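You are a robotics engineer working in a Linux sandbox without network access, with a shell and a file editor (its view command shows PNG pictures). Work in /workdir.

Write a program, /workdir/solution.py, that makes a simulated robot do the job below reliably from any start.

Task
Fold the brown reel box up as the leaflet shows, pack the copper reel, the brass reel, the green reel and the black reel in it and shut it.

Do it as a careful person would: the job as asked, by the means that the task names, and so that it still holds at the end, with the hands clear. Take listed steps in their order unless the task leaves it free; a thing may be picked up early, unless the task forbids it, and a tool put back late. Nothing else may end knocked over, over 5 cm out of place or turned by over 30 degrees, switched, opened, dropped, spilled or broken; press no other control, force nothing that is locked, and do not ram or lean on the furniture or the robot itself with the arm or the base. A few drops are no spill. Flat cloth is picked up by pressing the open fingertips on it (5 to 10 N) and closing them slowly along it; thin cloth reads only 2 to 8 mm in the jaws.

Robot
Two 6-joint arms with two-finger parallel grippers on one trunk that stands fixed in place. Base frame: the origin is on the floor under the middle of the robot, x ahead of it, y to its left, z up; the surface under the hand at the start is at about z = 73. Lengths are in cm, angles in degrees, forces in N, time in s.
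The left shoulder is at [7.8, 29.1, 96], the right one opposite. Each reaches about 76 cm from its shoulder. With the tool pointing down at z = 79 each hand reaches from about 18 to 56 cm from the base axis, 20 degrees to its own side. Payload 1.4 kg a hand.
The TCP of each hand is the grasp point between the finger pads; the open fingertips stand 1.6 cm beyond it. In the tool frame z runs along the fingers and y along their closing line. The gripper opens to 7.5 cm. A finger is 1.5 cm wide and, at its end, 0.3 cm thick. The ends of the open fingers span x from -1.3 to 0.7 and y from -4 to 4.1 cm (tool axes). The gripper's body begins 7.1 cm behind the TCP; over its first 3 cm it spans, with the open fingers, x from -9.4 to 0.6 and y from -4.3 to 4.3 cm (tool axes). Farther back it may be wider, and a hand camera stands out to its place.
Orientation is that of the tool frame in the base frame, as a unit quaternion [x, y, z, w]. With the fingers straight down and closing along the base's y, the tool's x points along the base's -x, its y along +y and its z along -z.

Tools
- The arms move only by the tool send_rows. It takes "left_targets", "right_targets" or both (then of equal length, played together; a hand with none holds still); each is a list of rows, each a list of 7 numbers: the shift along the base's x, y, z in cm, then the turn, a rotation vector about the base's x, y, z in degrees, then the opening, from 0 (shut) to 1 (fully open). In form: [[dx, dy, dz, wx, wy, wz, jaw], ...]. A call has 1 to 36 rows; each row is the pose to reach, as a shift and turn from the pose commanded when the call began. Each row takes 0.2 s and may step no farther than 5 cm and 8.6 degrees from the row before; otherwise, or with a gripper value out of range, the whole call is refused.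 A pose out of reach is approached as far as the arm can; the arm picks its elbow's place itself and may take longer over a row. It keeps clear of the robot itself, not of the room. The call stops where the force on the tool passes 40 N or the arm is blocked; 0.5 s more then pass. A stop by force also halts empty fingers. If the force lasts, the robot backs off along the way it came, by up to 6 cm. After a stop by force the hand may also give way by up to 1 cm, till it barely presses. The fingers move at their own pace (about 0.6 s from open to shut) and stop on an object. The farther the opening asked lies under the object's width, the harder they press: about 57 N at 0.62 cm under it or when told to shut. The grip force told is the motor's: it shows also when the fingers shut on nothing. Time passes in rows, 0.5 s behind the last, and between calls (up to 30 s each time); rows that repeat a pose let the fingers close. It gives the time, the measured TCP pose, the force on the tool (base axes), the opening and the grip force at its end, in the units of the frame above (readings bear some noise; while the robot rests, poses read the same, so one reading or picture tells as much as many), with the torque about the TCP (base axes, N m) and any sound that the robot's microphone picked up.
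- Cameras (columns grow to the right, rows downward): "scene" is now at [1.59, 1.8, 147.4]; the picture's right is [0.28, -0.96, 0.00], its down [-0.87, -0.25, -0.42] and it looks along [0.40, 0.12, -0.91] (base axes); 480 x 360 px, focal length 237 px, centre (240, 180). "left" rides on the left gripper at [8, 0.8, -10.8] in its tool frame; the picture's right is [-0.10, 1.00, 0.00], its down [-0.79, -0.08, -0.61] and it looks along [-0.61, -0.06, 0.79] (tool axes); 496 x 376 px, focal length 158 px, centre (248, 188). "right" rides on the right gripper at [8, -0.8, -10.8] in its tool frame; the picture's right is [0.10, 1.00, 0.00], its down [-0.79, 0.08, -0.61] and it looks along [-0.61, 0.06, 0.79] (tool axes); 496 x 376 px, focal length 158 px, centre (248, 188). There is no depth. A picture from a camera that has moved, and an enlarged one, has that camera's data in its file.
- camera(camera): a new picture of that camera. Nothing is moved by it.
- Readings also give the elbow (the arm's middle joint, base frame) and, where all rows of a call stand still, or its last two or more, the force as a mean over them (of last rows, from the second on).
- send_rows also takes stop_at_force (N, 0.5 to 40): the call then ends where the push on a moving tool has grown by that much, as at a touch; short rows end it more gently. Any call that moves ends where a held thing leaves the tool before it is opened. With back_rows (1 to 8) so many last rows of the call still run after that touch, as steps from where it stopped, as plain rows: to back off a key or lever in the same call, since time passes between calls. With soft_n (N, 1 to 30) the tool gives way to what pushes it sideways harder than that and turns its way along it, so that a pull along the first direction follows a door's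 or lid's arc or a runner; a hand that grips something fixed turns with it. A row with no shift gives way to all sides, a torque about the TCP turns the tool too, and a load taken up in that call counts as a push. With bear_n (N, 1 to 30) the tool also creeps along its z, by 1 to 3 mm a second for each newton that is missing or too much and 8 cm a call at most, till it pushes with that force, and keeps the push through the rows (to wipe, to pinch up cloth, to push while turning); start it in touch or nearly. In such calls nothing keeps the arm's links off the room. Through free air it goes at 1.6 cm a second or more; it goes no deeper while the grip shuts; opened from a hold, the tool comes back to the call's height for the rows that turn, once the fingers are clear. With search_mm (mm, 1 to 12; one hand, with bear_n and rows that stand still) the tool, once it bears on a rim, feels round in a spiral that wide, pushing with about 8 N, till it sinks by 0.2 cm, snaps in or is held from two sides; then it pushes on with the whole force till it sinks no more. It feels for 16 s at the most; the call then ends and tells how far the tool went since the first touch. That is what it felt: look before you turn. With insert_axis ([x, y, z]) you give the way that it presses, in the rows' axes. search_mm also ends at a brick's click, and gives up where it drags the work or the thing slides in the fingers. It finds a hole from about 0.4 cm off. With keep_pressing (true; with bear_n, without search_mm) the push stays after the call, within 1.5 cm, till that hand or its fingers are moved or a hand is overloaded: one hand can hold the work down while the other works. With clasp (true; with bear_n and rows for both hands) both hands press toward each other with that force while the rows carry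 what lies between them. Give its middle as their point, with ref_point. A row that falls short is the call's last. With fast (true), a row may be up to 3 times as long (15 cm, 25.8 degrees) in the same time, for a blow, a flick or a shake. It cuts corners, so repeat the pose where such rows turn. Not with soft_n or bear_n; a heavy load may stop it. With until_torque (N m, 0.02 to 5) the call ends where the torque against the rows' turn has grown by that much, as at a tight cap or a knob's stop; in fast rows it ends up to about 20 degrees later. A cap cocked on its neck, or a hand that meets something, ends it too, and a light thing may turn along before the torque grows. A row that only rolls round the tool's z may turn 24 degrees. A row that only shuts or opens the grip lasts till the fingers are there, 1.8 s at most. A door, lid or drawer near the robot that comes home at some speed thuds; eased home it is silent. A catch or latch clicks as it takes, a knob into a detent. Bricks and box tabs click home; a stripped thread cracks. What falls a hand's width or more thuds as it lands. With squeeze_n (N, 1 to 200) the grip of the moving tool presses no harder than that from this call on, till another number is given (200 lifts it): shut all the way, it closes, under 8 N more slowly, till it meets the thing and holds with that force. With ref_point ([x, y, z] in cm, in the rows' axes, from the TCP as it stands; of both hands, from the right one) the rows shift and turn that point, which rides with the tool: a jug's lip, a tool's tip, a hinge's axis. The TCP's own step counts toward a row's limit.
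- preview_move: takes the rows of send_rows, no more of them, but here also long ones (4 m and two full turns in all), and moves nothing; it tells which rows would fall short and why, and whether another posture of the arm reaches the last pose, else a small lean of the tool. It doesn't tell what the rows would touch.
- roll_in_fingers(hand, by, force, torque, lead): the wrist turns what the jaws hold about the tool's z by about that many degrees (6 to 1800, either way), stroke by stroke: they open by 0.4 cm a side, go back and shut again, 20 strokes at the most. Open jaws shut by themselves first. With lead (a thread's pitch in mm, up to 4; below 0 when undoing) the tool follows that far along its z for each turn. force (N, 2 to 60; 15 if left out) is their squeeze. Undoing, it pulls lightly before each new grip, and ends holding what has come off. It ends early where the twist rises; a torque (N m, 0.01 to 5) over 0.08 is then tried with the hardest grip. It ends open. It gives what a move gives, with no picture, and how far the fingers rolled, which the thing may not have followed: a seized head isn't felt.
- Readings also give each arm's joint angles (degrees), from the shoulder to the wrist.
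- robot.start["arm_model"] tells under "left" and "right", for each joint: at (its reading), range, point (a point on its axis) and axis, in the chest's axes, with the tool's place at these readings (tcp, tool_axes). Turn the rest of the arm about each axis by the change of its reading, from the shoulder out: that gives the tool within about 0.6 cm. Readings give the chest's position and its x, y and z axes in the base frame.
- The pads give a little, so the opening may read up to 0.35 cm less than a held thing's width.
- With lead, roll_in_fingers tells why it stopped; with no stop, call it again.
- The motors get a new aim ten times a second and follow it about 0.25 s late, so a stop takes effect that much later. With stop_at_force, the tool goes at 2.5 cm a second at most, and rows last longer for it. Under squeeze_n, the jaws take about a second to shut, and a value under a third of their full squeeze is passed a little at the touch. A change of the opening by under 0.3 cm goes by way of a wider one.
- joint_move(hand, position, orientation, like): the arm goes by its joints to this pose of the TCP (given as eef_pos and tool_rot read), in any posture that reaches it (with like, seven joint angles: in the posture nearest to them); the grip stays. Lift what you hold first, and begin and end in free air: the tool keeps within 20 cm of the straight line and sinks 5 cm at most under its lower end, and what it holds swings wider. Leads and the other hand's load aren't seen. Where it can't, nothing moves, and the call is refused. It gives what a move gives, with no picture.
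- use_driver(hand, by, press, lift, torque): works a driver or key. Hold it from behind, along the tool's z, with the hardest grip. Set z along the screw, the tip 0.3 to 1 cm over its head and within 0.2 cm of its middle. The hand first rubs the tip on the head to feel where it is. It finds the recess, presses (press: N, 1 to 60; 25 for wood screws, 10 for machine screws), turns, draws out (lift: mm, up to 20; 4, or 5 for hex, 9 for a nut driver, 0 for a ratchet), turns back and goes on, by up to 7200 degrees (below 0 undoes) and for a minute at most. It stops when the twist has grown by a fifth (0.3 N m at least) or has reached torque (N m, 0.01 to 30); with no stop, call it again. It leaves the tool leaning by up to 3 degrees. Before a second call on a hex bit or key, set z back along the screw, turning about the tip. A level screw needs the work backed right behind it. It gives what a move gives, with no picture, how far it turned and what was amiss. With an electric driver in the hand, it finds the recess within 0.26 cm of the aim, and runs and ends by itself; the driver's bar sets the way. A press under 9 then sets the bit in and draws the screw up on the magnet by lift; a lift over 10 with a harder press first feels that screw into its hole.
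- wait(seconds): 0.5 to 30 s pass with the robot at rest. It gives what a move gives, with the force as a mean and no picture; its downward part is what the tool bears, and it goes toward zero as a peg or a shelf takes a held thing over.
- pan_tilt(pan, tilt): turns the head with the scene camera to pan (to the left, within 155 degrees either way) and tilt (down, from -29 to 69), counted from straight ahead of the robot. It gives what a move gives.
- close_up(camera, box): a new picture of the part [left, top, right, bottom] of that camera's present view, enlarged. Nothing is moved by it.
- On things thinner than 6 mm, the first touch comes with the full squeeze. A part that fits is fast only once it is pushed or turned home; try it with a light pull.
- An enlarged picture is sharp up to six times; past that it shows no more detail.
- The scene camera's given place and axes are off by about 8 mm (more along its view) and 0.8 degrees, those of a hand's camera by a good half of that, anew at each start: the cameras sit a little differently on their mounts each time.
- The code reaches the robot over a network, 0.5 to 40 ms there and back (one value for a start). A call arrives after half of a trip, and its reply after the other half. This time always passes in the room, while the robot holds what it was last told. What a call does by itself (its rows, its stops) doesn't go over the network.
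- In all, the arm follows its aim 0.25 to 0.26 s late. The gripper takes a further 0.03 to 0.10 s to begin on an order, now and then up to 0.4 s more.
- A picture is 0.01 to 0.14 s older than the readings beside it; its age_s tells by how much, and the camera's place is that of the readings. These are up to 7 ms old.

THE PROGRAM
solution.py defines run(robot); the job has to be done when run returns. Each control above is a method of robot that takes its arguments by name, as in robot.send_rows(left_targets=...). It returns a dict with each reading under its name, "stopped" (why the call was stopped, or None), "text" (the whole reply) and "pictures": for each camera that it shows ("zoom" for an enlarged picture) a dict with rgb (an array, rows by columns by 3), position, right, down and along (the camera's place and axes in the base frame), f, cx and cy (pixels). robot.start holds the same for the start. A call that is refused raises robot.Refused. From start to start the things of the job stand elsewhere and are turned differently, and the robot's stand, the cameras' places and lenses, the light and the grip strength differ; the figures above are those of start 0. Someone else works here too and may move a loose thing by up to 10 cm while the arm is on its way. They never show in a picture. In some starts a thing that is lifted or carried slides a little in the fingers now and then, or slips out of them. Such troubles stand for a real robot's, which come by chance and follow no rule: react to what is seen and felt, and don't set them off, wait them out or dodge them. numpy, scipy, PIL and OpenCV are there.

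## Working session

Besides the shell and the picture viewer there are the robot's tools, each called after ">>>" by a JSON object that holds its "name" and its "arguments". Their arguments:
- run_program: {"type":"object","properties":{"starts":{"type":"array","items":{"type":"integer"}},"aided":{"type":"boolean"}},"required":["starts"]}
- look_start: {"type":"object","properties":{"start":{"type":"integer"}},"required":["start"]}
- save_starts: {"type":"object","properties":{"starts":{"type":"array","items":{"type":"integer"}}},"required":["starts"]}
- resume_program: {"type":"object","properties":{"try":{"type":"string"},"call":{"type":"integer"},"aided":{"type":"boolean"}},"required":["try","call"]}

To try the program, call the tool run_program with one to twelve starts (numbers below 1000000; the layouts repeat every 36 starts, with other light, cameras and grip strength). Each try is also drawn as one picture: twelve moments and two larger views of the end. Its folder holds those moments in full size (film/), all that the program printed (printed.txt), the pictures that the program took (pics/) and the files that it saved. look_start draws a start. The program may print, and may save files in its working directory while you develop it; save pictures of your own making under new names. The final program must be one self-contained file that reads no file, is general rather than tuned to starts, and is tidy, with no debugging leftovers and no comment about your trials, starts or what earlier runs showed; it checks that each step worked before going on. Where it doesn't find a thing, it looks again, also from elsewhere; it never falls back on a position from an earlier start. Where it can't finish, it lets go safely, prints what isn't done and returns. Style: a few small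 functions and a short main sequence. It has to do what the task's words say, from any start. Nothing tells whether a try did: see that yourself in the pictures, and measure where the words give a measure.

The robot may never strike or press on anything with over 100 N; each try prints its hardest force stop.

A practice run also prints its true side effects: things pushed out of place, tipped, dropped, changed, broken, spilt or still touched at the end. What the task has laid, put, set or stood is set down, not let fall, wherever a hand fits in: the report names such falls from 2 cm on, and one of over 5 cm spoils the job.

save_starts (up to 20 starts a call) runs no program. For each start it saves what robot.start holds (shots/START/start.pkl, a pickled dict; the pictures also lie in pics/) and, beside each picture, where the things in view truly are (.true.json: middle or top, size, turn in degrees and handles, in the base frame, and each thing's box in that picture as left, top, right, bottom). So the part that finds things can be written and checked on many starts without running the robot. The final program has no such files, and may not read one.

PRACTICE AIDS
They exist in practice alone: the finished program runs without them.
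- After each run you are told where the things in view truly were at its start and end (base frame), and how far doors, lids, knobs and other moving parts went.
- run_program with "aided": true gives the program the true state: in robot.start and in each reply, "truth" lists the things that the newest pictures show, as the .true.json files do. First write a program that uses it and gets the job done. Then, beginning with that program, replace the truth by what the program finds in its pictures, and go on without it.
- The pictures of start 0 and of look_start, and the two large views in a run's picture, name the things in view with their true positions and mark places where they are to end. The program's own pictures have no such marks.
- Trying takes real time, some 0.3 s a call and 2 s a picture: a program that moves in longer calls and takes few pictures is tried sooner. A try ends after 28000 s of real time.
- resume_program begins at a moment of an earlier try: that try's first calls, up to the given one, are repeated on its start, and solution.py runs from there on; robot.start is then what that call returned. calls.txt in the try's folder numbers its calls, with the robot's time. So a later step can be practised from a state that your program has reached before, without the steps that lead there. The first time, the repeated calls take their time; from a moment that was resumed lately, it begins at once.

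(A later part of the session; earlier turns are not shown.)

```bash
cd /workdir && cat src/10_core.py src/20_blank.py
```

```text
"""Folds the reel box from its flat blank, packs the four reels and shuts the lid.

Lengths are in cm, angles in degrees, forces in N. The box frame lies on the table under the middle
of the box's floor: u points to the lid, v to the left, z up. A hand is LEFT (+1) or RIGHT (-1).
"""
from contextlib import suppress
from functools import partial

import cv2
import numpy as np
from scipy.ndimage import map_coordinates
from scipy.spatial import ConvexHull
from scipy.spatial.transform import Rotation

LEFT, RIGHT = 1, -1
HANDS = {LEFT: "left", RIGHT: "right"}
TABLE = 73.0


class Missed(Exception):
    """A step did not work."""


def require(condition, trouble):
    if not condition:
        raise Missed(trouble)


# ---------------------------------------------------------------- geometry

def sin(angle):
    return np.sin(np.radians(angle))


def cos(angle):
    return np.cos(np.radians(angle))


def turn(x=0.0, y=0.0, z=0.0):
    return cv2.Rodrigues(np.radians([x, y, z], dtype=float))[0]


def rotvec(matrix):
    return Rotation.from_matrix(matrix).as_rotvec(degrees=True)


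def tool(yaw=0.0, ahead=0.0, left=0.0):
    """The tool pointing down, turned by yaw, its top leaning ahead and to the left."""
    return turn(-left, ahead) @ turn(z=yaw) @ np.diag([-1.0, 1.0, -1.0])


class Frame:
    """A place and a turn in the robot's base frame."""

    def __init__(self, origin, axes=np.eye(3)):
        self.origin, self.axes = np.array(origin, float), axes

    def __matmul__(self, inner):
        return Frame(self.point(inner.origin), self.axes @ inner.axes)

    def inverse(self):
        return Frame(self.local([0, 0, 0]), self.axes.T)

    def point(self, local):
        return self.origin + np.asarray(local, float) @ self.axes.T

    def local(self, point):
        return (np.asarray(point, float) - self.origin) @ self.axes

    def hinged(self, pivot, rotation):
        return Frame(self.point(pivot - rotation @ pivot), self.axes @ rotation)

    def key(self, tip, axes=tool(), gap=0.0, finger=0, push=(0, 0, 0), pace=4.5):
        """A waypoint for the tip of one finger (+1 or -1 along the tool's y, 0 for between both).

        push is the force that it exerts there, pace the way per row that leads there.
        """
        axes = self.axes @ axes
        top = -axes[:, 2]
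        lean = top[:2] * np.degrees(np.arccos(min(top[2], 1.0))) / max(np.hypot(*top[:2]), 1e-9)
        closing = turn(lean[1], -lean[0]) @ axes[:, 1]
        yaw = np.degrees(np.arctan2(-closing[0], closing[1]))
        return np.r_[self.point(tip), yaw, lean, gap, finger, self.axes @ push, pace]


def on_table(x, y, angle=0.0):
    return Frame([x, y, TABLE], turn(z=angle))


def heading(frame):
    return np.degrees(np.arctan2(frame.axes[1, 0], frame.axes[0, 0]))


def distance(shapes, points):
    """How far points, flat or in space, lie outside of all the convex shapes; below 0 inside one."""
    faces = (ConvexHull(np.asarray(shape)[:, :points.shape[-1]]).equations for shape in shapes)
    return np.min([(points @ face[:, :-1].T + face[:, -1]).max(-1) for face in faces], axis=0)


def block(xs, ys, zs):
    return [(x, y, z) for x in xs for y in ys for z in zs]


WORLD = on_table(0, 0)
TIP, TURN, GAP, FINGER, PUSH, PACE = slice(0, 3), slice(3, 6), 6, 7, slice(8, 11), 11


# ---------------------------------------------------------------- the arms

JOINTS = [0, 1, 3, 4, 5, 6]
STIFFNESS = np.array([80, 80, 80, 10, 10, 10.0])              # N m per radian
FRICTION_LAG = np.radians([0.36, 0.8, 0.56, 0.4, 0.72, 0.4])
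SAG = np.radians([0, 0.4, 2.9, 7, 4, 0])                      # per metre of the hand's lever
LEAST_ELBOW_BEND = np.radians(25)
HAND_CENTRE = np.array([-4.0, 0.0, -11.0])
FINGER_SHAPE = np.array(block((-0.8, 0.5), (0, 0.2), [1.6]) + block((-9.4, 0.5), (0, 2.8), [-5.5]))
HAND_PARTS = [block((-9.4, 0.7), (-6.5, 6.5), (-5.5, -9)), block((-8.5, -0.5), (-4, 4), (-9, -24)),
              block((7, 10.5), (-1.8, 1.8), (-9.8, -12.8)) + [(-1, 0, -11)]]
PLATE = np.array(block((-15, 15.7), (-50, 50), (TABLE, 86.8)))  # the robot's own mounting plate


class Arm:
    """One soft arm: its kinematics, and the command that brings it to a waypoint."""

    def __init__(self, name, start):
        model, chest = start["arm_model"][name], np.array(start["chest position"])
        self.name = name
        self.zero = np.radians(model["at"])[JOINTS]
        self.limits, self.offsets = np.radians(model["range"])[JOINTS].T, np.zeros(6)
        self.limits[0, 2] = LEAST_ELBOW_BEND
        self.points = np.array(model["point"])[JOINTS] + chest
        self.axes = np.array(model["axis"])[JOINTS]
        self.tcp = Frame(model["tcp"] + chest, turn(*rotvec(np.array(model["tool_axes"]).T)))
        self.home = self.solve(Frame([42, self.points[0, 1], 80], tool()), self.joints(start))
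        self.calibrate(np.zeros(6), np.zeros(3))
        self.restart(start, start[name + "_gripper_width"])

    def joints(self, reading):
        return np.radians(reading[self.name + "_joint angles"])[JOINTS]

    def restart(self, reading, gap):
        """Takes the measured pose as the commanded one."""
        self.command = Frame(reading[self.name + "_eef_pos"],
                             Rotation.from_quat(reading[self.name + "_tool_rot"]).as_matrix())
        self.q, self.drag = self.joints(reading), np.zeros(6)
        true = self.true_pose(self.q)
        self.key = Frame(true.point([-0.15, 0, 1.6])).key([0, 0, 0], true.axes, gap)

    def chain(self, q):
        """The tool's frame, and the axis and place of each joint."""
        link, axes, points = Frame([0, 0, 0]), [], []
        for axis, point, angle in zip(self.axes, self.points, np.degrees(q - self.zero)):
            axes.append(link.axes @ axis)
            points.append(link.point(point))
            link = link.hinged(point, turn(*axis * angle))
        return link @ self.tcp, axes, points

    def forward(self, q):
        """The tool's frame and its Jacobian (metres)."""
        pose, axes, points = self.chain(q)
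        return pose, np.vstack([np.cross(axes, pose.origin - points).T / 100, np.transpose(axes)])

    def solve(self, goal, q):
        """The joint angles for a pose. Where a joint is at its end, the tool's turn gives way and its place is kept."""
        low, high = self.limits + self.offsets + [[0.04], [-0.04]]
        for _ in range(30):
            pose, jacobian = self.forward(q)
            miss = np.r_[(goal.origin - pose.origin) / 100, np.radians(rotvec(goal.axes @ pose.axes.T)) / 30]
            jacobian[3:] /= 30
            for _ in range(3):
                step = np.linalg.solve(jacobian.T @ jacobian + 1e-6 * np.eye(6), jacobian.T @ miss)
                jacobian[:, (q <= low) & (step < 0) | (q >= high) & (step > 0)] = 0
            if abs(step).max() < 3e-4:
                break
            q = np.clip(q + step * min(1, 0.4 / abs(step).max()), low, high)
        return q

    def error(self, q):
        """How far the joints truly stand from their readings."""
        pose, jacobian = self.forward(q)
        weight = np.r_[0, 0, -1, np.cross(pose.axes @ HAND_CENTRE, [0, 0, -1]) / 100]
        return self.offsets + SAG * (jacobian.T @ weight)

    def calibrate(self, offsets, shift):
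        """Sets the joints' offsets; in front of the shoulder the tool lies only by the shift from its reading."""
        self.offsets = np.radians(offsets)
        self.shift = shift + self.chain(self.home)[0].origin - self.chain(self.home + self.error(self.home))[0].origin

    def true_pose(self, q):
        return Frame(self.shift) @ self.chain(q + self.error(q))[0]

    def solids(self, reading):
        """Convex shapes round the fingers, the hand and the forearm."""
        q, gap = self.joints(reading), reading[self.name + "_gripper_width"]
        pose, points = self.true_pose(q), self.chain(q)[2] + self.shift
        fingers, cube = [(FINGER_SHAPE + [0, gap / 2, 0]) * [1, side, 1] for side in (1, -1)], block(*[(-4.5, 4.5)] * 3)
        return [*map(pose.point, fingers + HAND_PARTS), *(np.r_[points[n] + cube, points[n + 1] + cube] for n in (2, 3))]

    def aim(self, key):
        """The command under which the fingertip reaches the waypoint and pushes as asked, leaning clear of the plate."""
        axes = tool(*key[TURN])
        for _ in range(6):
            lever = axes @ [-0.15, key[FINGER] * key[GAP] / 2, 1.6]
            q = self.solve(Frame(key[TIP] - lever - self.shift, axes), self.q)
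            drag = np.clip(self.drag + (q - self.q) / np.radians(0.4), -1, 1)
            torque = self.forward(q)[1].T @ np.r_[key[PUSH], np.cross(lever, key[PUSH]) / 100]
            lead = torque / STIFFNESS + FRICTION_LAG * drag - self.error(q)
            command = self.chain(np.clip(q + lead, self.limits[0] + 0.02, self.limits[1] - 0.02))[0]
            clearance = distance([PLATE], command.point(np.vstack(HAND_PARTS))).min()
            if clearance > 0.5:
                break
            axes = turn(y=4 * (0.6 - clearance)) @ axes
        self.q, self.drag = q, drag
        return command

    def reaches(self, pose):
        q = self.solve(pose, self.solve(blend(self.chain(self.home)[0], pose, 0.5), self.home))
        spare = min(*(q - self.limits[0]), *(self.limits[1] - q))
        return np.linalg.norm(self.chain(q)[0].origin - pose.origin) < 0.1 and spare > 0.12

    def rows(self, steps):
        """The commanded poses and openings as rows for the robot."""
        begin, self.command = self.command, steps[-1][0]
        return [np.r_[pose.origin - begin.origin, rotvec(pose.axes @ begin.axes.T), np.clip(gap / 7.5, 0, 1)].tolist()
                for pose, gap in steps]


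def rows_between(a, b):
    """How many rows the way from one waypoint to the next takes."""
    way = np.linalg.norm(b[TIP] - a[TIP]) + abs(b[FINGER] * b[GAP] - a[FINGER] * a[GAP]) / 4
    swing = np.linalg.norm(rotvec(tool(*b[TURN]) @ tool(*a[TURN]).T))
    load = np.linalg.norm(b[PUSH] - a[PUSH])
    return int(np.ceil(max(way / b[PACE], max(swing, abs(b[3] - a[3])) / min(7.5, 4 * b[PACE]), load / 6, 1) - 1e-6))


def pieces(a, b):
    """Into how many rows a step of the command has to be cut."""
    return int(max(np.linalg.norm(b.origin - a.origin) / 4.9, np.linalg.norm(rotvec(b.axes @ a.axes.T)) / 8.5)) + 1


def blend(a, b, share):
    return Frame(a.origin + (b.origin - a.origin) * share, turn(*rotvec(b.axes @ a.axes.T) * share) @ a.axes)


def parked(hand, aside=30):
    return WORLD.key([29, aside * hand, 18], gap=7.5)


class Hands:
    """Moves both arms through waypoints."""

    def __init__(self, robot):
        self.robot, self.reading = robot, robot.start
        self.arms = {hand: Arm(name, robot.start) for hand, name in HANDS.items()}
        self.adrift, self.clicks = set(), 0

    def note(self, reading):
        self.reading = reading
        self.clicks += sum(line.count("click") for line in reading["text"].splitlines() if line.startswith("heard"))

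    def grips(self, hand):
        return self.reading[HANDS[hand] + "_finger_force"] > 3

    def width(self, hand):
        return self.reading[HANDS[hand] + "_gripper_width"]

    def holds(self, hand, thickness):
        return thickness * 0.8 - 0.15 < self.width(hand) < thickness + 0.3

    def tip(self, hand):
        """Where the fingertip of the hand's last waypoint has got to."""
        arm = self.arms[hand]
        return arm.true_pose(arm.joints(self.reading)).point([-0.15, arm.key[FINGER] * self.width(hand) / 2, 1.6])

    def off_track(self, hand):
        """How far the hand is from both its command and its waypoint."""
        arm = self.arms[hand]
        return min(np.linalg.norm([arm.command.origin - self.reading[arm.name + "_eef_pos"], arm.key[TIP] - self.tip(hand)], axis=1))

    def commands(self, paths):
        """Row by row, the commanded pose and opening of each hand."""
        arms = {hand: self.arms[hand] for hand in paths}
        last = {hand: arm.command for hand, arm in arms.items()}
        for index in range(max(map(len, paths.values()))):
            goals = {hand: path[min(index, len(path) - 1)] for hand, path in paths.items()}
            count = max(rows_between(arms[hand].key, goals[hand]) for hand in arms)
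            for share in np.arange(1, count + 1) / count:
                keys = {hand: arm.key + (goals[hand] - arm.key) * share for hand, arm in arms.items()}
                aims = {hand: arm.aim(keys[hand]) for hand, arm in arms.items()}
                cuts = max(pieces(last[hand], aims[hand]) for hand in arms)
                for cut in range(1, cuts + 1):
                    yield {hand: (blend(last[hand], aims[hand], cut / cuts), keys[hand][GAP]) for hand in arms}
                last = aims
            for hand, arm in arms.items():
                arm.key = goals[hand]

    def move_both(self, paths, **options):
        """Plays the waypoints of one or both hands together."""
        steps = list(self.commands(paths))
        for first in range(0, len(steps), 36):
            part = steps[first:first + 36]
            targets = {HANDS[hand] + "_targets": self.arms[hand].rows([step[hand] for step in part]) for hand in paths}
            try:
                self.note(self.robot.send_rows(**targets, **options))
                trouble = self.reading["stopped"] or self.shortfall(paths)
            except self.robot.Refused as refusal:
                trouble = str(refusal)
            if trouble:
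                for hand in HANDS:
                    self.settle(hand)
                raise Missed(trouble)
            for hand in self.adrift & set(paths):
                self.anchor(hand)

    def shortfall(self, moved):
        """The trouble, if a hand has been kept far from its goal."""
        for hand in moved:
            if HANDS[hand] + " hand out of reach" in self.reading["text"]:
                self.adrift.add(hand)
                if self.off_track(hand) > 2.5:
                    return f"the {HANDS[hand]} hand does not get there"

    def move(self, hand, *path, **options):
        return self.move_both({hand: path}, **options)

    def anchor(self, hand):
        """Sets the commanded pose anew, as stops and releases shift it unseen; if that is refused, after the next move."""
        arm = self.arms[hand]
        self.adrift.add(hand)
        with suppress(self.robot.Refused):
            self.note(self.robot.joint_move(
                hand=arm.name, position=arm.command.origin.tolist(), like=self.reading[arm.name + "_joint angles"],
                orientation=Rotation.from_matrix(arm.command.axes).as_quat().tolist()))
            self.adrift.remove(hand)

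    def settle(self, hand):
        """Lets the hand rest where it has got to."""
        arm = self.arms[hand]
        arm.restart(self.reading, 0 if self.grips(hand) else self.width(hand))
        self.anchor(hand)

    def wait(self, seconds):
        self.note(self.robot.wait(seconds=seconds))

    def eased(self, hand, gap=None, back=0.0, rise=0.0):
        """The hand's last waypoint without its push, drawn back along the fingers and raised."""
        key = self.arms[hand].key.copy()
        key[TIP] += np.array([0, 0, rise]) - back * tool(*key[TURN])[:, 2]
        key[PUSH], key[PACE] = 0, 3
        key[GAP] = key[GAP] if gap is None else gap
        return key

    def let_go(self, hand, gap, back):
        """Opens the jaws and draws the hand back along its fingers."""
        self.move(hand, self.eased(hand), *[self.eased(hand, gap)] * 2, self.eased(hand, gap, back), squeeze_n=200)
        self.anchor(hand)

    def withdraw(self, aside=30, which=HANDS):
        """The hands let go, back out and go to their sides."""
        paths = {}
        for hand in which:
            if self.arms[hand].key[GAP] < self.width(hand) - 0.08 and self.grips(hand):
                self.let_go(hand, self.width(hand) + 2, 6)
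            way = np.clip(TABLE + 17 - self.arms[hand].key[2], 0, 9) / 2
            paths[hand] = [self.eased(hand), self.eased(hand, back=way), self.eased(hand, back=way, rise=way), parked(hand, aside)]
        self.move_both(paths, squeeze_n=200)
        for hand in which:
            if self.off_track(hand) > 1.2:
                self.anchor(hand)

    def retreat(self):
        """Withdraws one hand after the other, even if the way out is stopped at first."""
        for hand in [*HANDS] * 2:
            with suppress(Missed):
                self.withdraw(which=[hand])


# ---------------------------------------------------------------- the blank

CARD, DOUBLE_WALL = 0.3, 0.9
SIDE, EAR, WALL = 9.15, 6.32, 5.1
FRONT, TOP, INNER, FRONT_EDGE = -6.67, -11.78, -12.45, -17.3
BACK, LID, FLAP, FLAP_EDGE, WING = 6.64, 11.76, 24.05, 28.45, 8.7
MIDDLE = Frame([(FRONT_EDGE + FLAP_EDGE) / 2, 0, 0])


def strip(near, far, half, far_half=None):
    return [(near, -half), (near, half), (far, far_half or half), (far, -(far_half or half))]


def make_panels():
    """Each panel's parent, a point on its crease, the crease's axis and its outline in the flat blank."""
    panels = {"floor": (None, (BACK, 0), (0, 1), strip(FRONT, BACK, SIDE)),
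              "front": ("floor", (FRONT, 0), (0, 1), strip(FRONT, TOP, 9.2)),
              "top": ("front", (TOP, 0), (0, 1), strip(TOP, INNER, 8.8)),
              "inner": ("top", (INNER, 0), (0, 1), strip(INNER, FRONT_EDGE, 8.8, 8.5)),
              "back": ("floor", (BACK, 0), (0, -1), strip(BACK, LID, SIDE)),
              "lid": ("back", (LID, 0), (0, -1), strip(LID, FLAP, WING)),
              "flap": ("lid", (FLAP, 0), (0, -1), strip(FLAP, FLAP_EDGE, 8.2, 7))}
    side = np.array([(-EAR, SIDE), (EAR, SIDE), (EAR, SIDE + WALL), (-EAR, SIDE + WALL)])
    ear = np.array([(EAR, 9.5), (EAR, 14), (10.3, 14), (12.25, 12.97), (12.25, 9.5)])
    wing = np.array([(23.5, WING), (12.45, WING), (12.65, 9.6), (13.15, 10.3), (13.95, 11.05), (15.5, 12.1),
                     (17.3, 12.97), (21.8, 12.97)])
    for hand in HANDS:
        panels["side", hand] = ("floor", (0, SIDE * hand), (hand, 0), side * [1, hand])
        panels["wing", hand] = ("lid", (LID, WING * hand), (hand, 0), wing * [1, hand])
        for end in (-1, 1):
            panels["ear", hand, end] = (("side", hand), (EAR * end, 0), (0, -end), ear * [end, hand])
    return panels


PANELS = make_panels()


def panel_frame(box, name, folds):
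    """The frame that carries the flat blank's coordinates along with a panel."""
    parent, pivot, axis, _ = PANELS[name]
    base = panel_frame(box, parent, folds) if parent else box
    return base.hinged(np.r_[pivot, CARD / 2], turn(*np.multiply(axis, folds.get(name, 0))))


def box_solids(box, folds):
    return [panel_frame(box, name, folds).point([(*corner, z) for corner in outline for z in (0, CARD)])
            for name, (*_, outline) in PANELS.items()]
```

```bash
cd /workdir && cat src/30_eyes.py src/40_place.py
```

```text
# ---------------------------------------------------------------- seeing

TINTS = {"copper": (0.36, 0.35), "brass": (0.13, 0.7), "green": (-0.5, 0.43), "black": (-0.02, 0.04)}  # log red/green, green/blue
REEL_RADIUS, REEL_HEIGHT = 2.4, 2.0
RING = np.array([(cos(angle), sin(angle)) for angle in range(0, 360, 20)])


def grid(xs, ys, step):
    return np.stack(np.meshgrid(np.arange(*xs, step), np.arange(*ys, step), indexing="ij"), -1)


def improve(misses, numbers, spread, widths):
    """One step toward the numbers, each near 0 by about its spread, that make misses(numbers) small.

    Misses beyond the widths count for little. Gives the numbers, their covariance and the misses left.
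    """
    now, step = misses(numbers), np.zeros(len(spread))
    slopes = np.array([misses(numbers + nudge) - now for nudge in np.eye(len(spread)) / 20]).T * 20
    for width in widths:
        weighted = slopes.T / (1 + ((now + slopes @ step) / width) ** 2)
        covariance = np.linalg.inv(weighted @ slopes + np.diag(np.power(spread, -2.0)))
        step = -covariance @ (weighted @ now + numbers / np.square(spread))
    return numbers + step, covariance, misses(numbers + step)


def given_camera(picture):
    return Frame(picture["position"], turn(*rotvec(np.array([picture[axis] for axis in ("right", "down", "along")]).T)))


class View:
    """A picture, read as if it were thrown on the table from its camera's place."""

    def __init__(self, picture, camera, solids=()):
        self.camera, self.focal, self.centre = camera, picture["f"], np.array([picture["cx"], picture["cy"]])
        self.rgb = cv2.GaussianBlur(np.asarray(picture["rgb"], np.float32), (0, 0), 0.6)
        self.hiding = [self.project(solid) for solid in solids]

    def project(self, points):
        local = self.camera.local(points)
        return self.centre + self.focal * local[..., :2] / np.maximum(local[..., 2:], 0.1)

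    def shadow(self, points):
        rays = points - self.camera.origin
        return self.camera.origin[:2] + rays[:, :2] * (TABLE - self.camera.origin[2]) / rays[:, 2:]

    def pixels(self, spots, height=0.0):
        return self.project(np.insert(spots, 2, TABLE + height, axis=-1))

    def colours(self, spots, height=0.0):
        """The colours at spots on a level, NaN outside of the picture."""
        where = np.moveaxis(self.pixels(spots, height)[..., ::-1] - 0.5, -1, 0)
        return np.stack([map_coordinates(self.rgb[..., n], where, order=1, cval=np.nan) for n in range(3)], -1)

    def warmth(self, spots):
        """High on card, low on the table and on the robot."""
        red, _, blue = np.moveaxis(self.colours(spots), -1, 0)
        return (red - blue) / (red + blue + 20)

    def shows(self, spots):
        inside = np.isfinite(self.warmth(spots))
        return inside & (distance(self.hiding, self.pixels(spots)) > 4)

    def rim(self, solids):
        """The visible outline of the solids: its points as mixtures of their corners, and its normals."""
        shadows = [self.shadow(solid) for solid in solids]
        corners, first, mix, normals = np.vstack(shadows), 0, [], []
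        for shadow in shadows:
            hull = ConvexHull(shadow)
            for (a, b), edge in zip(hull.simplices + first, hull.equations):
                count = int(np.linalg.norm(corners[a] - corners[b]) / 0.5)
                rows = np.zeros((count, len(corners)))
                rows[:, a] = (np.arange(count) + 0.5) / max(count, 1)
                rows[:, b] = 1 - rows[:, a]
                mix.append(rows)
                normals += [edge[:2]] * count
            first += len(shadow)
        mix, normals = np.vstack(mix), np.array(normals)
        spots = mix @ corners
        free = (distance(shadows, spots + 0.1 * normals) > 0.05) & (distance(shadows, spots + 0.6 * normals) > 0.1)
        free &= self.shows(spots)
        return mix[free], normals[free]

    def edges(self, spots, steps, reach):
        """After how many steps outward from each spot the card ends, and whether it does."""
        offsets = np.arange(-reach - 1.5, reach + 1.6, 0.5)
        warmth = self.warmth(spots[:, None] + steps[:, None] * offsets[:, None])
        drop, offsets = np.nan_to_num(warmth[:, :-6] - warmth[:, 6:]), offsets[3:-3]
        best, most = drop.argmax(1)[:, None], drop.max(1, keepdims=True)
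        weights = np.maximum(drop - most / 2, 0) * (abs(np.arange(len(offsets)) - best) < 6) + 1e-9
        return weights @ offsets / weights.sum(1), most[:, 0] > max(0.025, 0.3 * np.percentile(np.append(most, 0), 75))

    def fit(self, solids, spread, reach):
        """The numbers with which solids(numbers) fills the card's outline, their covariance and the share that matches."""
        def misses(numbers):
            return ((mix @ self.shadow(np.vstack(solids(numbers))) - spots) * normals * scale).sum(1)[found] - ends[found]

        numbers = np.zeros(len(spread))
        for reach in np.geomspace(reach, 3, 7).round():
            mix, normals = self.rim(solids(numbers))
            spots = mix @ self.shadow(np.vstack(solids(numbers)))
            scale = np.linalg.norm(self.pixels(spots + 0.1 * normals) - self.pixels(spots), axis=1)[:, None] * 10
            ends, found = self.edges(spots, normals / scale, reach)
            numbers, covariance, left = improve(lambda numbers: misses(numbers) * 3 / reach, numbers, spread, [3, 1.5, 1, 0.7, 0.7])
        return numbers, covariance, np.sum(abs(left) < np.maximum(1.5, 0.2 * scale[found, 0])) / max(len(found), 60)

    def search(self, box, folds, angles):
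        """Roughly where on the table the box's shape is to be seen."""
        spots, patch = grid((10, 85), (-50, 50), 0.5), grid((-32, 32.1), (-32, 32.1), 0.5)
        warmth = self.warmth(spots)
        card = np.where(self.shows(spots), np.clip((warmth - np.nanpercentile(warmth, 20)) / 0.08 - 1, -1, 1), 0)
        best = []
        for angle in heading(box) + np.array(angles):
            turned = on_table(*box.origin[:2], angle)
            off = distance([self.shadow(solid) for solid in box_solids(turned, folds)], patch + box.origin[:2])
            inside, around = off < 0, (off > 0) & (off < 3)
            score = cv2.filter2D(card, -1, inside / inside.sum() - around / around.sum(), borderType=cv2.BORDER_CONSTANT)
            best.append((score.max(), *spots.reshape(-1, 2)[score.argmax()], angle))
        return on_table(*max(best)[1:])

    def reels(self, area):
        """The round tops of a reel's size within the bounds of some points: how sure, which reel by its tint, and where."""
        spots = grid(*np.c_[area.min(0) - 3, area.max(0) + 3][:2], 0.2)
        shade = np.log(self.colours(spots, REEL_HEIGHT) + 10)
        inner, outer = ([np.roll(shade, -np.round(way * radius / 0.2).astype(int), (0, 1)) for way in RING] for radius in (2.0, 2.8))
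        contrast = np.nan_to_num([np.linalg.norm(a - b, axis=-1) for a, b in zip(inner, outer)])
        roundness = cv2.GaussianBlur(np.sort(contrast, axis=0)[1:5].mean(0), (0, 0), 1)
        for peak in map(tuple, np.argwhere((roundness > 0.07) & (roundness == cv2.dilate(roundness, np.ones((27, 27)))))):
            top = np.array([layer[peak] for layer in inner])
            off, name = min((np.linalg.norm(np.diff(np.median(top, axis=0)) + tint), name) for name, tint in TINTS.items())
            merit = roundness[peak] / (np.linalg.norm(top.std(0)) + 0.05) * np.exp(-(off / 0.35) ** 2)
            if merit > (1 if name == "black" else 0.3) and self.shows(spots[peak][None])[0]:
                yield merit, name, spots[peak]

    def bare(self, spots, sample):
        """How far the table is bare round each spot of a grid; the sample marks spots that show its colour."""
        shade = np.log(self.colours(spots) + 10)
        shade -= np.nanmedian(shade[sample], axis=0)
        plain = (np.ptp(shade, axis=-1) < 0.12) & (abs(shade.mean(-1)) < 0.35) & self.shows(spots)
        return cv2.distanceTransform(cv2.medianBlur(np.pad(plain, 2).astype(np.uint8), 3), cv2.DIST_L2, 5)[2:-2, 2:-2] * np.ptp(spots[:2, 0, 0])


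SURVEY = np.array(block((16, 76), (-50, 44), [TABLE]))


class Eyes:
    """Knows where the cameras truly are, where the box stands and how far its panels are folded."""

    def __init__(self, hands):
        self.hands, self.robot = hands, hands.robot
        self.mounts = {camera: Frame([0, 0, 0]) for camera in ("scene", *HANDS)}
        self.box, self.folds = on_table(40, 0), dict.fromkeys(PANELS, 0)
        self.table, self.reels = None, {}
        self.robot.pan_tilt(pan=0, tilt=65)
        picture = self.robot.camera(camera="scene")["pictures"]["scene"]
        self.whole = View(picture, given_camera(picture))

    def place(self, camera, picture):
        """Where the scene camera or that of a hand truly was for a picture."""
        given = given_camera(picture) @ self.mounts[camera]
        if camera == "scene":
            return given
        arm = self.hands.arms[camera]
        q = arm.joints(picture["reading"])
        return arm.true_pose(q) @ arm.forward(q)[0].inverse() @ given

    def take(self, camera, points=SURVEY):
        """A picture of a hand's camera, or that part of the scene which holds the points."""
        if camera != "scene":
            return {**self.robot.camera(camera=HANDS[camera])["pictures"][HANDS[camera]], "reading": self.hands.reading}
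        pixels = self.whole.pixels(self.whole.shadow(points))
        middle, size = (pixels.min(0) + pixels.max(0)) / 2, 2 * self.whole.centre
        half = size * min(((np.ptp(pixels, axis=0) + 20) / size).max(), 1) / 2
        middle = np.clip(middle, half, size - half)
        reply = self.robot.close_up(camera=camera, box=np.r_[middle - half, middle + half].round().astype(int).tolist())
        return {**reply["pictures"]["zoom"], "reading": self.hands.reading}

    def view(self, camera, picture):
        arms = [arm for hand, arm in self.hands.arms.items() if camera in ("scene", hand)]
        solids = [solid for arm in arms for solid in arm.solids(picture["reading"])]
        return View(picture, self.place(camera, picture), [PLATE, *solids] if camera == "scene" else solids[:4])

    def look(self, camera="scene", points=SURVEY):
        return self.view(camera, self.take(camera, points))

    def survey(self):
        """Looks over the whole table, with the arms out of the way, and notes where the reels lie."""
        self.hands.withdraw(50)
        self.table = self.look()
        self.reels = {name: spot for _, name, spot in sorted(self.table.reels(SURVEY))}

    def match(self, view, box, guess):
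        """The share of the outline that matches, the box and its folds, starting from a place and guessed folds."""
        def state(numbers):
            folds = {name: angle + more for (name, angle), more in zip(loose.items(), numbers[3:])}
            return on_table(*box.origin[:2] + numbers[:2], heading(box) + numbers[2]), {**self.folds, **folds}

        springy = ("front", "back", "flap", ("side", LEFT), ("side", RIGHT))
        loose = {**{name: self.folds[name] for name in springy if self.folds[name] % 90}, **guess}
        numbers, _, share = view.fit(lambda numbers: box_solids(*state(numbers)), [1.5, 1.5, 5] + [8] * len(loose), 24)
        return share, *state(numbers)

    def locate(self, *guesses):
        """Finds the box anew. Each guess tells which folds may have changed, and to about what."""
        guesses = guesses or [{}]
        outline = np.vstack([solid for guess in guesses for solid in box_solids(self.box, {**self.folds, **guess})])
        view = self.look("scene", np.r_[outline + [3, 3, 0], outline - [3, 3, 0]])
        matches = [self.match(view, self.box, guess) for guess in guesses]
        if max(match[0] for match in matches) < 0.7:
            view = self.look()
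            matches += [self.match(view, view.search(self.box, {**self.folds, **guess}, range(-48, 49, 8)), guess) for guess in guesses]
        share, box, folds = max(matches, key=lambda match: match[0])
        require(share > 0.5, "the box is not to be seen as it should be")
        self.box, self.folds = box, folds
        return box


def sight(eyes, camera, picture):
    """Where a camera stands to the flat blank, and the weight of that sighting. None if it does not show the blank."""
    view = eyes.view(camera, picture)

    def blank(error):
        return view.camera @ Frame(view.camera.origin + error[:3], turn(*error[3:]) @ view.camera.axes).inverse() @ eyes.box

    error, covariance, share = view.fit(lambda error: box_solids(blank(error), {}), [1.5] * 3 + [4] * 3, 30)
    play = np.diag(np.square([0.1] * 3 + [0.25] * 3)) * (camera != "scene")
    if share > 0.7:
        return camera, picture, blank(error).inverse() @ view.camera, np.linalg.inv(np.linalg.cholesky(covariance + play))


def adjust(eyes, sightings):
    """Sets the joints' offsets, the cameras' mounts and the blank's place so that all sightings agree."""
    def misses(numbers):
        for camera, mount in zip(eyes.mounts, numbers[:18].reshape(3, 6)):
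            eyes.mounts[camera] = Frame(mount[:3], turn(*mount[3:]))
        for arm, errors in zip(eyes.hands.arms.values(), numbers[18:36].reshape(2, 9)):
            arm.calibrate(errors[:6], errors[6:])
        eyes.box = on_table(*guess + numbers[36:])
        rows = []
        for camera, picture, relative, weight in sightings:
            seen, believed = eyes.box @ relative, eyes.place(camera, picture)
            rows.append(weight @ np.r_[seen.origin - believed.origin, rotvec(seen.axes @ believed.axes.T)])
        return np.concatenate(rows)

    guess = np.r_[eyes.box.origin[:2], heading(eyes.box)]
    spread = np.r_[0.5, 0.5, 1.2, [0.5] * 3, [0.3, 0.3, 0.5, 0.25, 0.25, 0.25] * 2, [0.4, 0.2, 0.4, 3, 1.6, 1.8, 0.15, 0.15, 0.15] * 2, 20, 20, 40]
    numbers = np.zeros(len(spread))
    for widths in ([1000], [30, 10], [5, 3, 2.5]):
        numbers = improve(misses, numbers, spread, widths)[0]


VIEWPOINTS = [((33, 15, 12), 5, -10, 5), ((42, 13, 10), -10, 12, 42), ((36, 16, 7), -85, -28, 8),
              ((45, 16, 6), -128, -28, 28), ((38, 18, 11), -130, 10, 12)]


def measure(hands, eyes):
    """Finds the flat blank and uses it as a gauge for the cameras and the arms."""
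    eyes.survey()
    eyes.box = eyes.table.search(eyes.box, {}, range(0, 360, 8))
    pictures = [("scene", eyes.take("scene", np.vstack(box_solids(eyes.box, {}))))]
    line = on_table(0, (eyes.box @ MIDDLE).origin[1] * 0.7)
    for (x, y, z), yaw, ahead, outward in VIEWPOINTS:
        hands.move_both({hand: [line.key([x, y * hand, z], tool(yaw * hand, ahead, outward * hand), 7.5)] * 2 for hand in HANDS})
        pictures += [(hand, eyes.take(hand)) for hand in HANDS]
    for _ in range(2):
        sightings = list(filter(None, (sight(eyes, *picture) for picture in pictures)))
        require({camera for camera, *_ in sightings} == set(eyes.mounts), "a camera does not show the blank")
        adjust(eyes, sightings)
    eyes.survey()
    require(np.linalg.norm(eyes.box.origin - eyes.locate().origin) < 0.4, "the blank has moved meanwhile")


# ---------------------------------------------------------------- the reels

HAND_POINTS = np.vstack([(np.linspace(FINGER_SHAPE[:4], FINGER_SHAPE[4:], 8).reshape(-1, 3) + [0, 3.6, 0]) * [1, side, 1]
                         for side in (1, -1)] + HAND_PARTS)
PLACES = {"copper": (-2.3, -4.2), "brass": (2.6, 4.2), "green": (2.6, -1.9), "black": (-2.3, 1.9)}
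PACKING_LEAN, HANDY = 22, 54  # the lean with which reels go into the box, and how far ahead the hands reach with it


def on_reel(spot, yaw, lean, height=0.0, gap=0.0, pace=4.5):
    """The fingers on a reel, with the hand leaning toward its camera."""
    return on_table(*spot, yaw).key([lean / 70 - 0.3, 0, 0.8 + lean / 150 + height], tool(0, -lean), gap, pace=pace)


def grip_at(hands, hand, spot, lean, obstacles):
    """The yaw and the lean with which the hand reaches a reel at the spot and keeps clear of the obstacles, or None."""
    for yaw in sorted(-hand * np.arange(150, -46, -15), key=abs):
        key = on_reel(spot, yaw, lean)
        pose = Frame(key[TIP], tool(*key[TURN])) @ Frame([0, 0, -1.6])
        if distance([PLATE, *obstacles], pose.point(HAND_POINTS)).min() > 0.8 and all(
                hands.arms[hand].reaches(Frame([0, 0, height]) @ pose) for height in (6, 0)):
            return yaw, lean


def obstacles_for(eyes, name):
    ring = np.vstack([np.insert(RING * REEL_RADIUS, 2, height, axis=1) for height in (0, REEL_HEIGHT)])
    return [on_table(*spot).point(ring) for other, spot in eyes.reels.items() if other != name] + [
        solid for solid in box_solids(eyes.box, eyes.folds) if solid[:, 2].max() > TABLE + 1]


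def find_reel(hands, eyes, name):
    """Looks for a reel from the head, then from the hands. Gives the hand on its side."""
    eyes.survey()
    for x, y in ((32, 32), (34, 16), (50, 16), (52, 32)):
        if name not in eyes.reels:
            hands.move_both({hand: [WORLD.key([x, y * hand, 20], tool(0, 25 - x), 7.5)] for hand in HANDS})
            seen = sorted(reel for hand in HANDS for reel in eyes.look(hand).reels(SURVEY))
            eyes.reels.update({other: spot for _, other, spot in seen if other == name})
    require(name in eyes.reels, f"the {name} reel is not to be seen")
    return LEFT if eyes.reels[name][1] > (eyes.box @ MIDDLE).origin[1] else RIGHT


def pick_reel(hands, eyes, hand, name, grip):
    """Goes over the reel, looks whether it still lies there, and takes it."""
    spot = eyes.reels[name]
    hands.move(hand, on_reel([spot[0], hand * max(spot[1] * hand, 24)], *grip, 9, 7.2), on_reel(spot, *grip, 6, 7.2))
    seen = [(np.linalg.norm(place - spot), place) for _, other, place in eyes.look(hand).reels(spot + RING * 11)
            if other == name or np.linalg.norm(place - spot) < 1.5]
    moved, place = min(seen, default=(0, spot))
    require(moved < 1.5, "the reel has been moved")
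    spot = (spot + place) / 2
    hands.move(hand, on_reel(spot, *grip, 2.5, 7.2), *[on_reel(spot, *grip, 0, gap, 0.8) for gap in (7.2, 7.2, 5.5, 4.5, 0, 0)],
               on_reel(spot, *grip, 3.2, pace=1.5), squeeze_n=200)
    require(hands.holds(hand, 2 * REEL_RADIUS), "the reel is not in the jaws")


def put_reel(hands, hand, spot, grip, floor):
    """Lowers the reel till it stands, and lets go."""
    hands.move(hand, on_reel(spot, *grip, floor + 2.5, pace=2), on_reel(spot, *grip, floor - 0.2, pace=0.7))
    require(hands.holds(hand, 2 * REEL_RADIUS), "the reel has slipped")
    hands.move(hand, *[on_reel(spot, *grip, floor + height, 2 * REEL_RADIUS + 0.7, 1.5) for height in (0, 0, 0, 0, 7)])
    hands.anchor(hand)


def set_aside(hands, eyes, name, zone, farthest):
    """Puts a reel on a bare spot nearby that lies outside of the zone and no farther ahead than given."""
    hand, spots = find_reel(hands, eyes, name), grid((20, 76), (-46, 44), 0.5)
    obstacles, off_box = obstacles_for(eyes, name), distance(box_solids(eyes.box, eyes.folds), spots)
    room = np.minimum(eyes.table.bare(spots, (off_box > 1) & (off_box < 8)), distance(zone, spots)) - REEL_RADIUS
    free = (room > 0.8) & (spots[..., 0] > 26) & (spots[..., 0] < farthest) & (spots[..., 1] * hand > 0)
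    cost = np.linalg.norm(spots - eyes.reels[name], axis=-1) - 8 * np.minimum(room, 2.5) + 15 * (spots[..., 0] > HANDY)
    for lean in (PACKING_LEAN, 35, 48, 0, -20):
        grip = grip_at(hands, hand, eyes.reels[name], lean, obstacles)
        for goal in spots[free][cost[free].argsort()][:600:30] if grip else ():
            release = grip_at(hands, hand, goal, lean, obstacles)
            if release:
                pick_reel(hands, eyes, hand, name, grip)
                hands.move(hand, on_reel(goal, *release, 3.2, pace=3))
                return put_reel(hands, hand, goal, release, 0)
    raise Missed(f"the {name} reel is out of reach, or there is no room for it")


def in_box(eyes, name):
    return name in eyes.reels and distance(box_solids(eyes.box, eyes.folds)[:1], eyes.reels[name]) < -1.5


def carry_in(hands, eyes, hand, name, grip):
    """Takes a reel to its place in the box, low over the table for most of the way."""
    pick_reel(hands, eyes, hand, name, grip)
    u, v, _ = eyes.box.local([*eyes.reels[name], TABLE])
    out, beside, place = eyes.box.point([(u, hand * max(v * hand, 17), 0), (0, 18 * hand, 0), (*PLACES[name], 0)])[:, :2]
    level = heading(eyes.box), PACKING_LEAN
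    hands.move(hand, on_reel(out, *grip, 3.2, pace=3), on_reel(beside, *level, 3.5, pace=3),
               on_reel(beside + (place - beside) / 5, *level, 7, pace=2), on_reel(place, *level, 7, pace=3))
    put_reel(hands, hand, place, level, CARD)


def pack_reel(hands, eyes, name):
    """Goes on till the reel is seen in the box; one that lies awkwardly is first put where it is handy."""
    for _ in range(4):
        hand, box = find_reel(hands, eyes, name), eyes.locate()
        if in_box(eyes, name):
            return
        grip = grip_at(hands, hand, eyes.reels[name], PACKING_LEAN, obstacles_for(eyes, name))
        if grip:
            carry_in(hands, eyes, hand, name, grip)
        else:
            set_aside(hands, eyes, name, box.point(ELBOW_ROOM), HANDY)
    raise Missed("the reel is not to be seen in the box")


# ---------------------------------------------------------------- the working place

ELBOW_ROOM = np.array([block((-12, 25), (-16, 16), [0]), block((15, 21), (-18.5, 18.5), [0])])


def slide_way(box, goal, share):
    return blend(box @ MIDDLE, goal @ MIDDLE, share) @ MIDDLE.inverse()


def slide_box(hands, box, goal, apart):
    """Both hands press their fingertips on the card and slide it to the goal; what they trail by is made up."""
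    across = turn(z=-heading(slide_way(box, goal, 0.5))) @ [0, apart, 0]

    def at(hand, share, height, down=0.0, pull=0.0, pace=4.5):
        spot, later = (slide_way(box, goal, share + more).point(across * hand + [0, 0, height]) for more in (0, 0.01))
        push = pull * (later - spot) / np.linalg.norm(later - spot) - [0, 0, down]
        return Frame(spot).key([0, 0, 0], tool(0, min(34 - spot[0], 0), (20 - apart) * hand), push=push, pace=pace)

    hands.move_both({hand: [at(hand, 0, 8), at(hand, 0, 1.3), at(hand, 0, CARD, 3, pace=0.35), at(hand, 0, CARD, 9),
                            *[at(hand, share, CARD, 9, 4.5, 1.5) for share in np.linspace(0, 1, 5)]] for hand in HANDS})
    for _ in range(2):
        trail = {hand: at(hand, 1, CARD)[:2] - hands.tip(hand)[:2] for hand in HANDS}
        hands.move_both({hand: [arm.key + np.pad(trail[hand], (0, 10))] for hand, arm in hands.arms.items()})
    hands.move_both({hand: [at(hand, 1, CARD, 6), at(hand, 1, CARD), at(hand, 1, 8)] for hand in HANDS})


def place_box(hands, eyes, slack=0):
    """Brings the box straight before the robot, where both hands reach it; reels in its way are set aside first."""
    goal = on_table(33.5, np.clip((eyes.locate() @ MIDDLE).origin[1], -4.5, 4))
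    for _ in range(12):
        box = eyes.box
        zone = [*goal.point(ELBOW_ROOM)] + [solid for share in np.linspace(0.1, 1, 19)
                                            for solid in box_solids(slide_way(box, goal, share), eyes.folds)]
        in_the_way = [name for name, spot in eyes.reels.items() if distance(zone, spot) < REEL_RADIUS + 0.5 - 2 * slack]
        if in_the_way:
            set_aside(hands, eyes, in_the_way[0], zone, 70)
            eyes.survey()
        elif all(abs(np.r_[heading(box), box.origin - goal.origin]) / (1 + slack / 2) < [5, 0.7, 1.7, 1]):
            return box
        else:
            eyes.box = slide_way(box, goal, min(1, 45 / abs(heading(box))))
            slide_box(hands, box, eyes.box, 5 if any(eyes.folds.values()) else 11.7)
            hands.withdraw()
        eyes.locate()
    raise Missed("the box does not slide into place")
```

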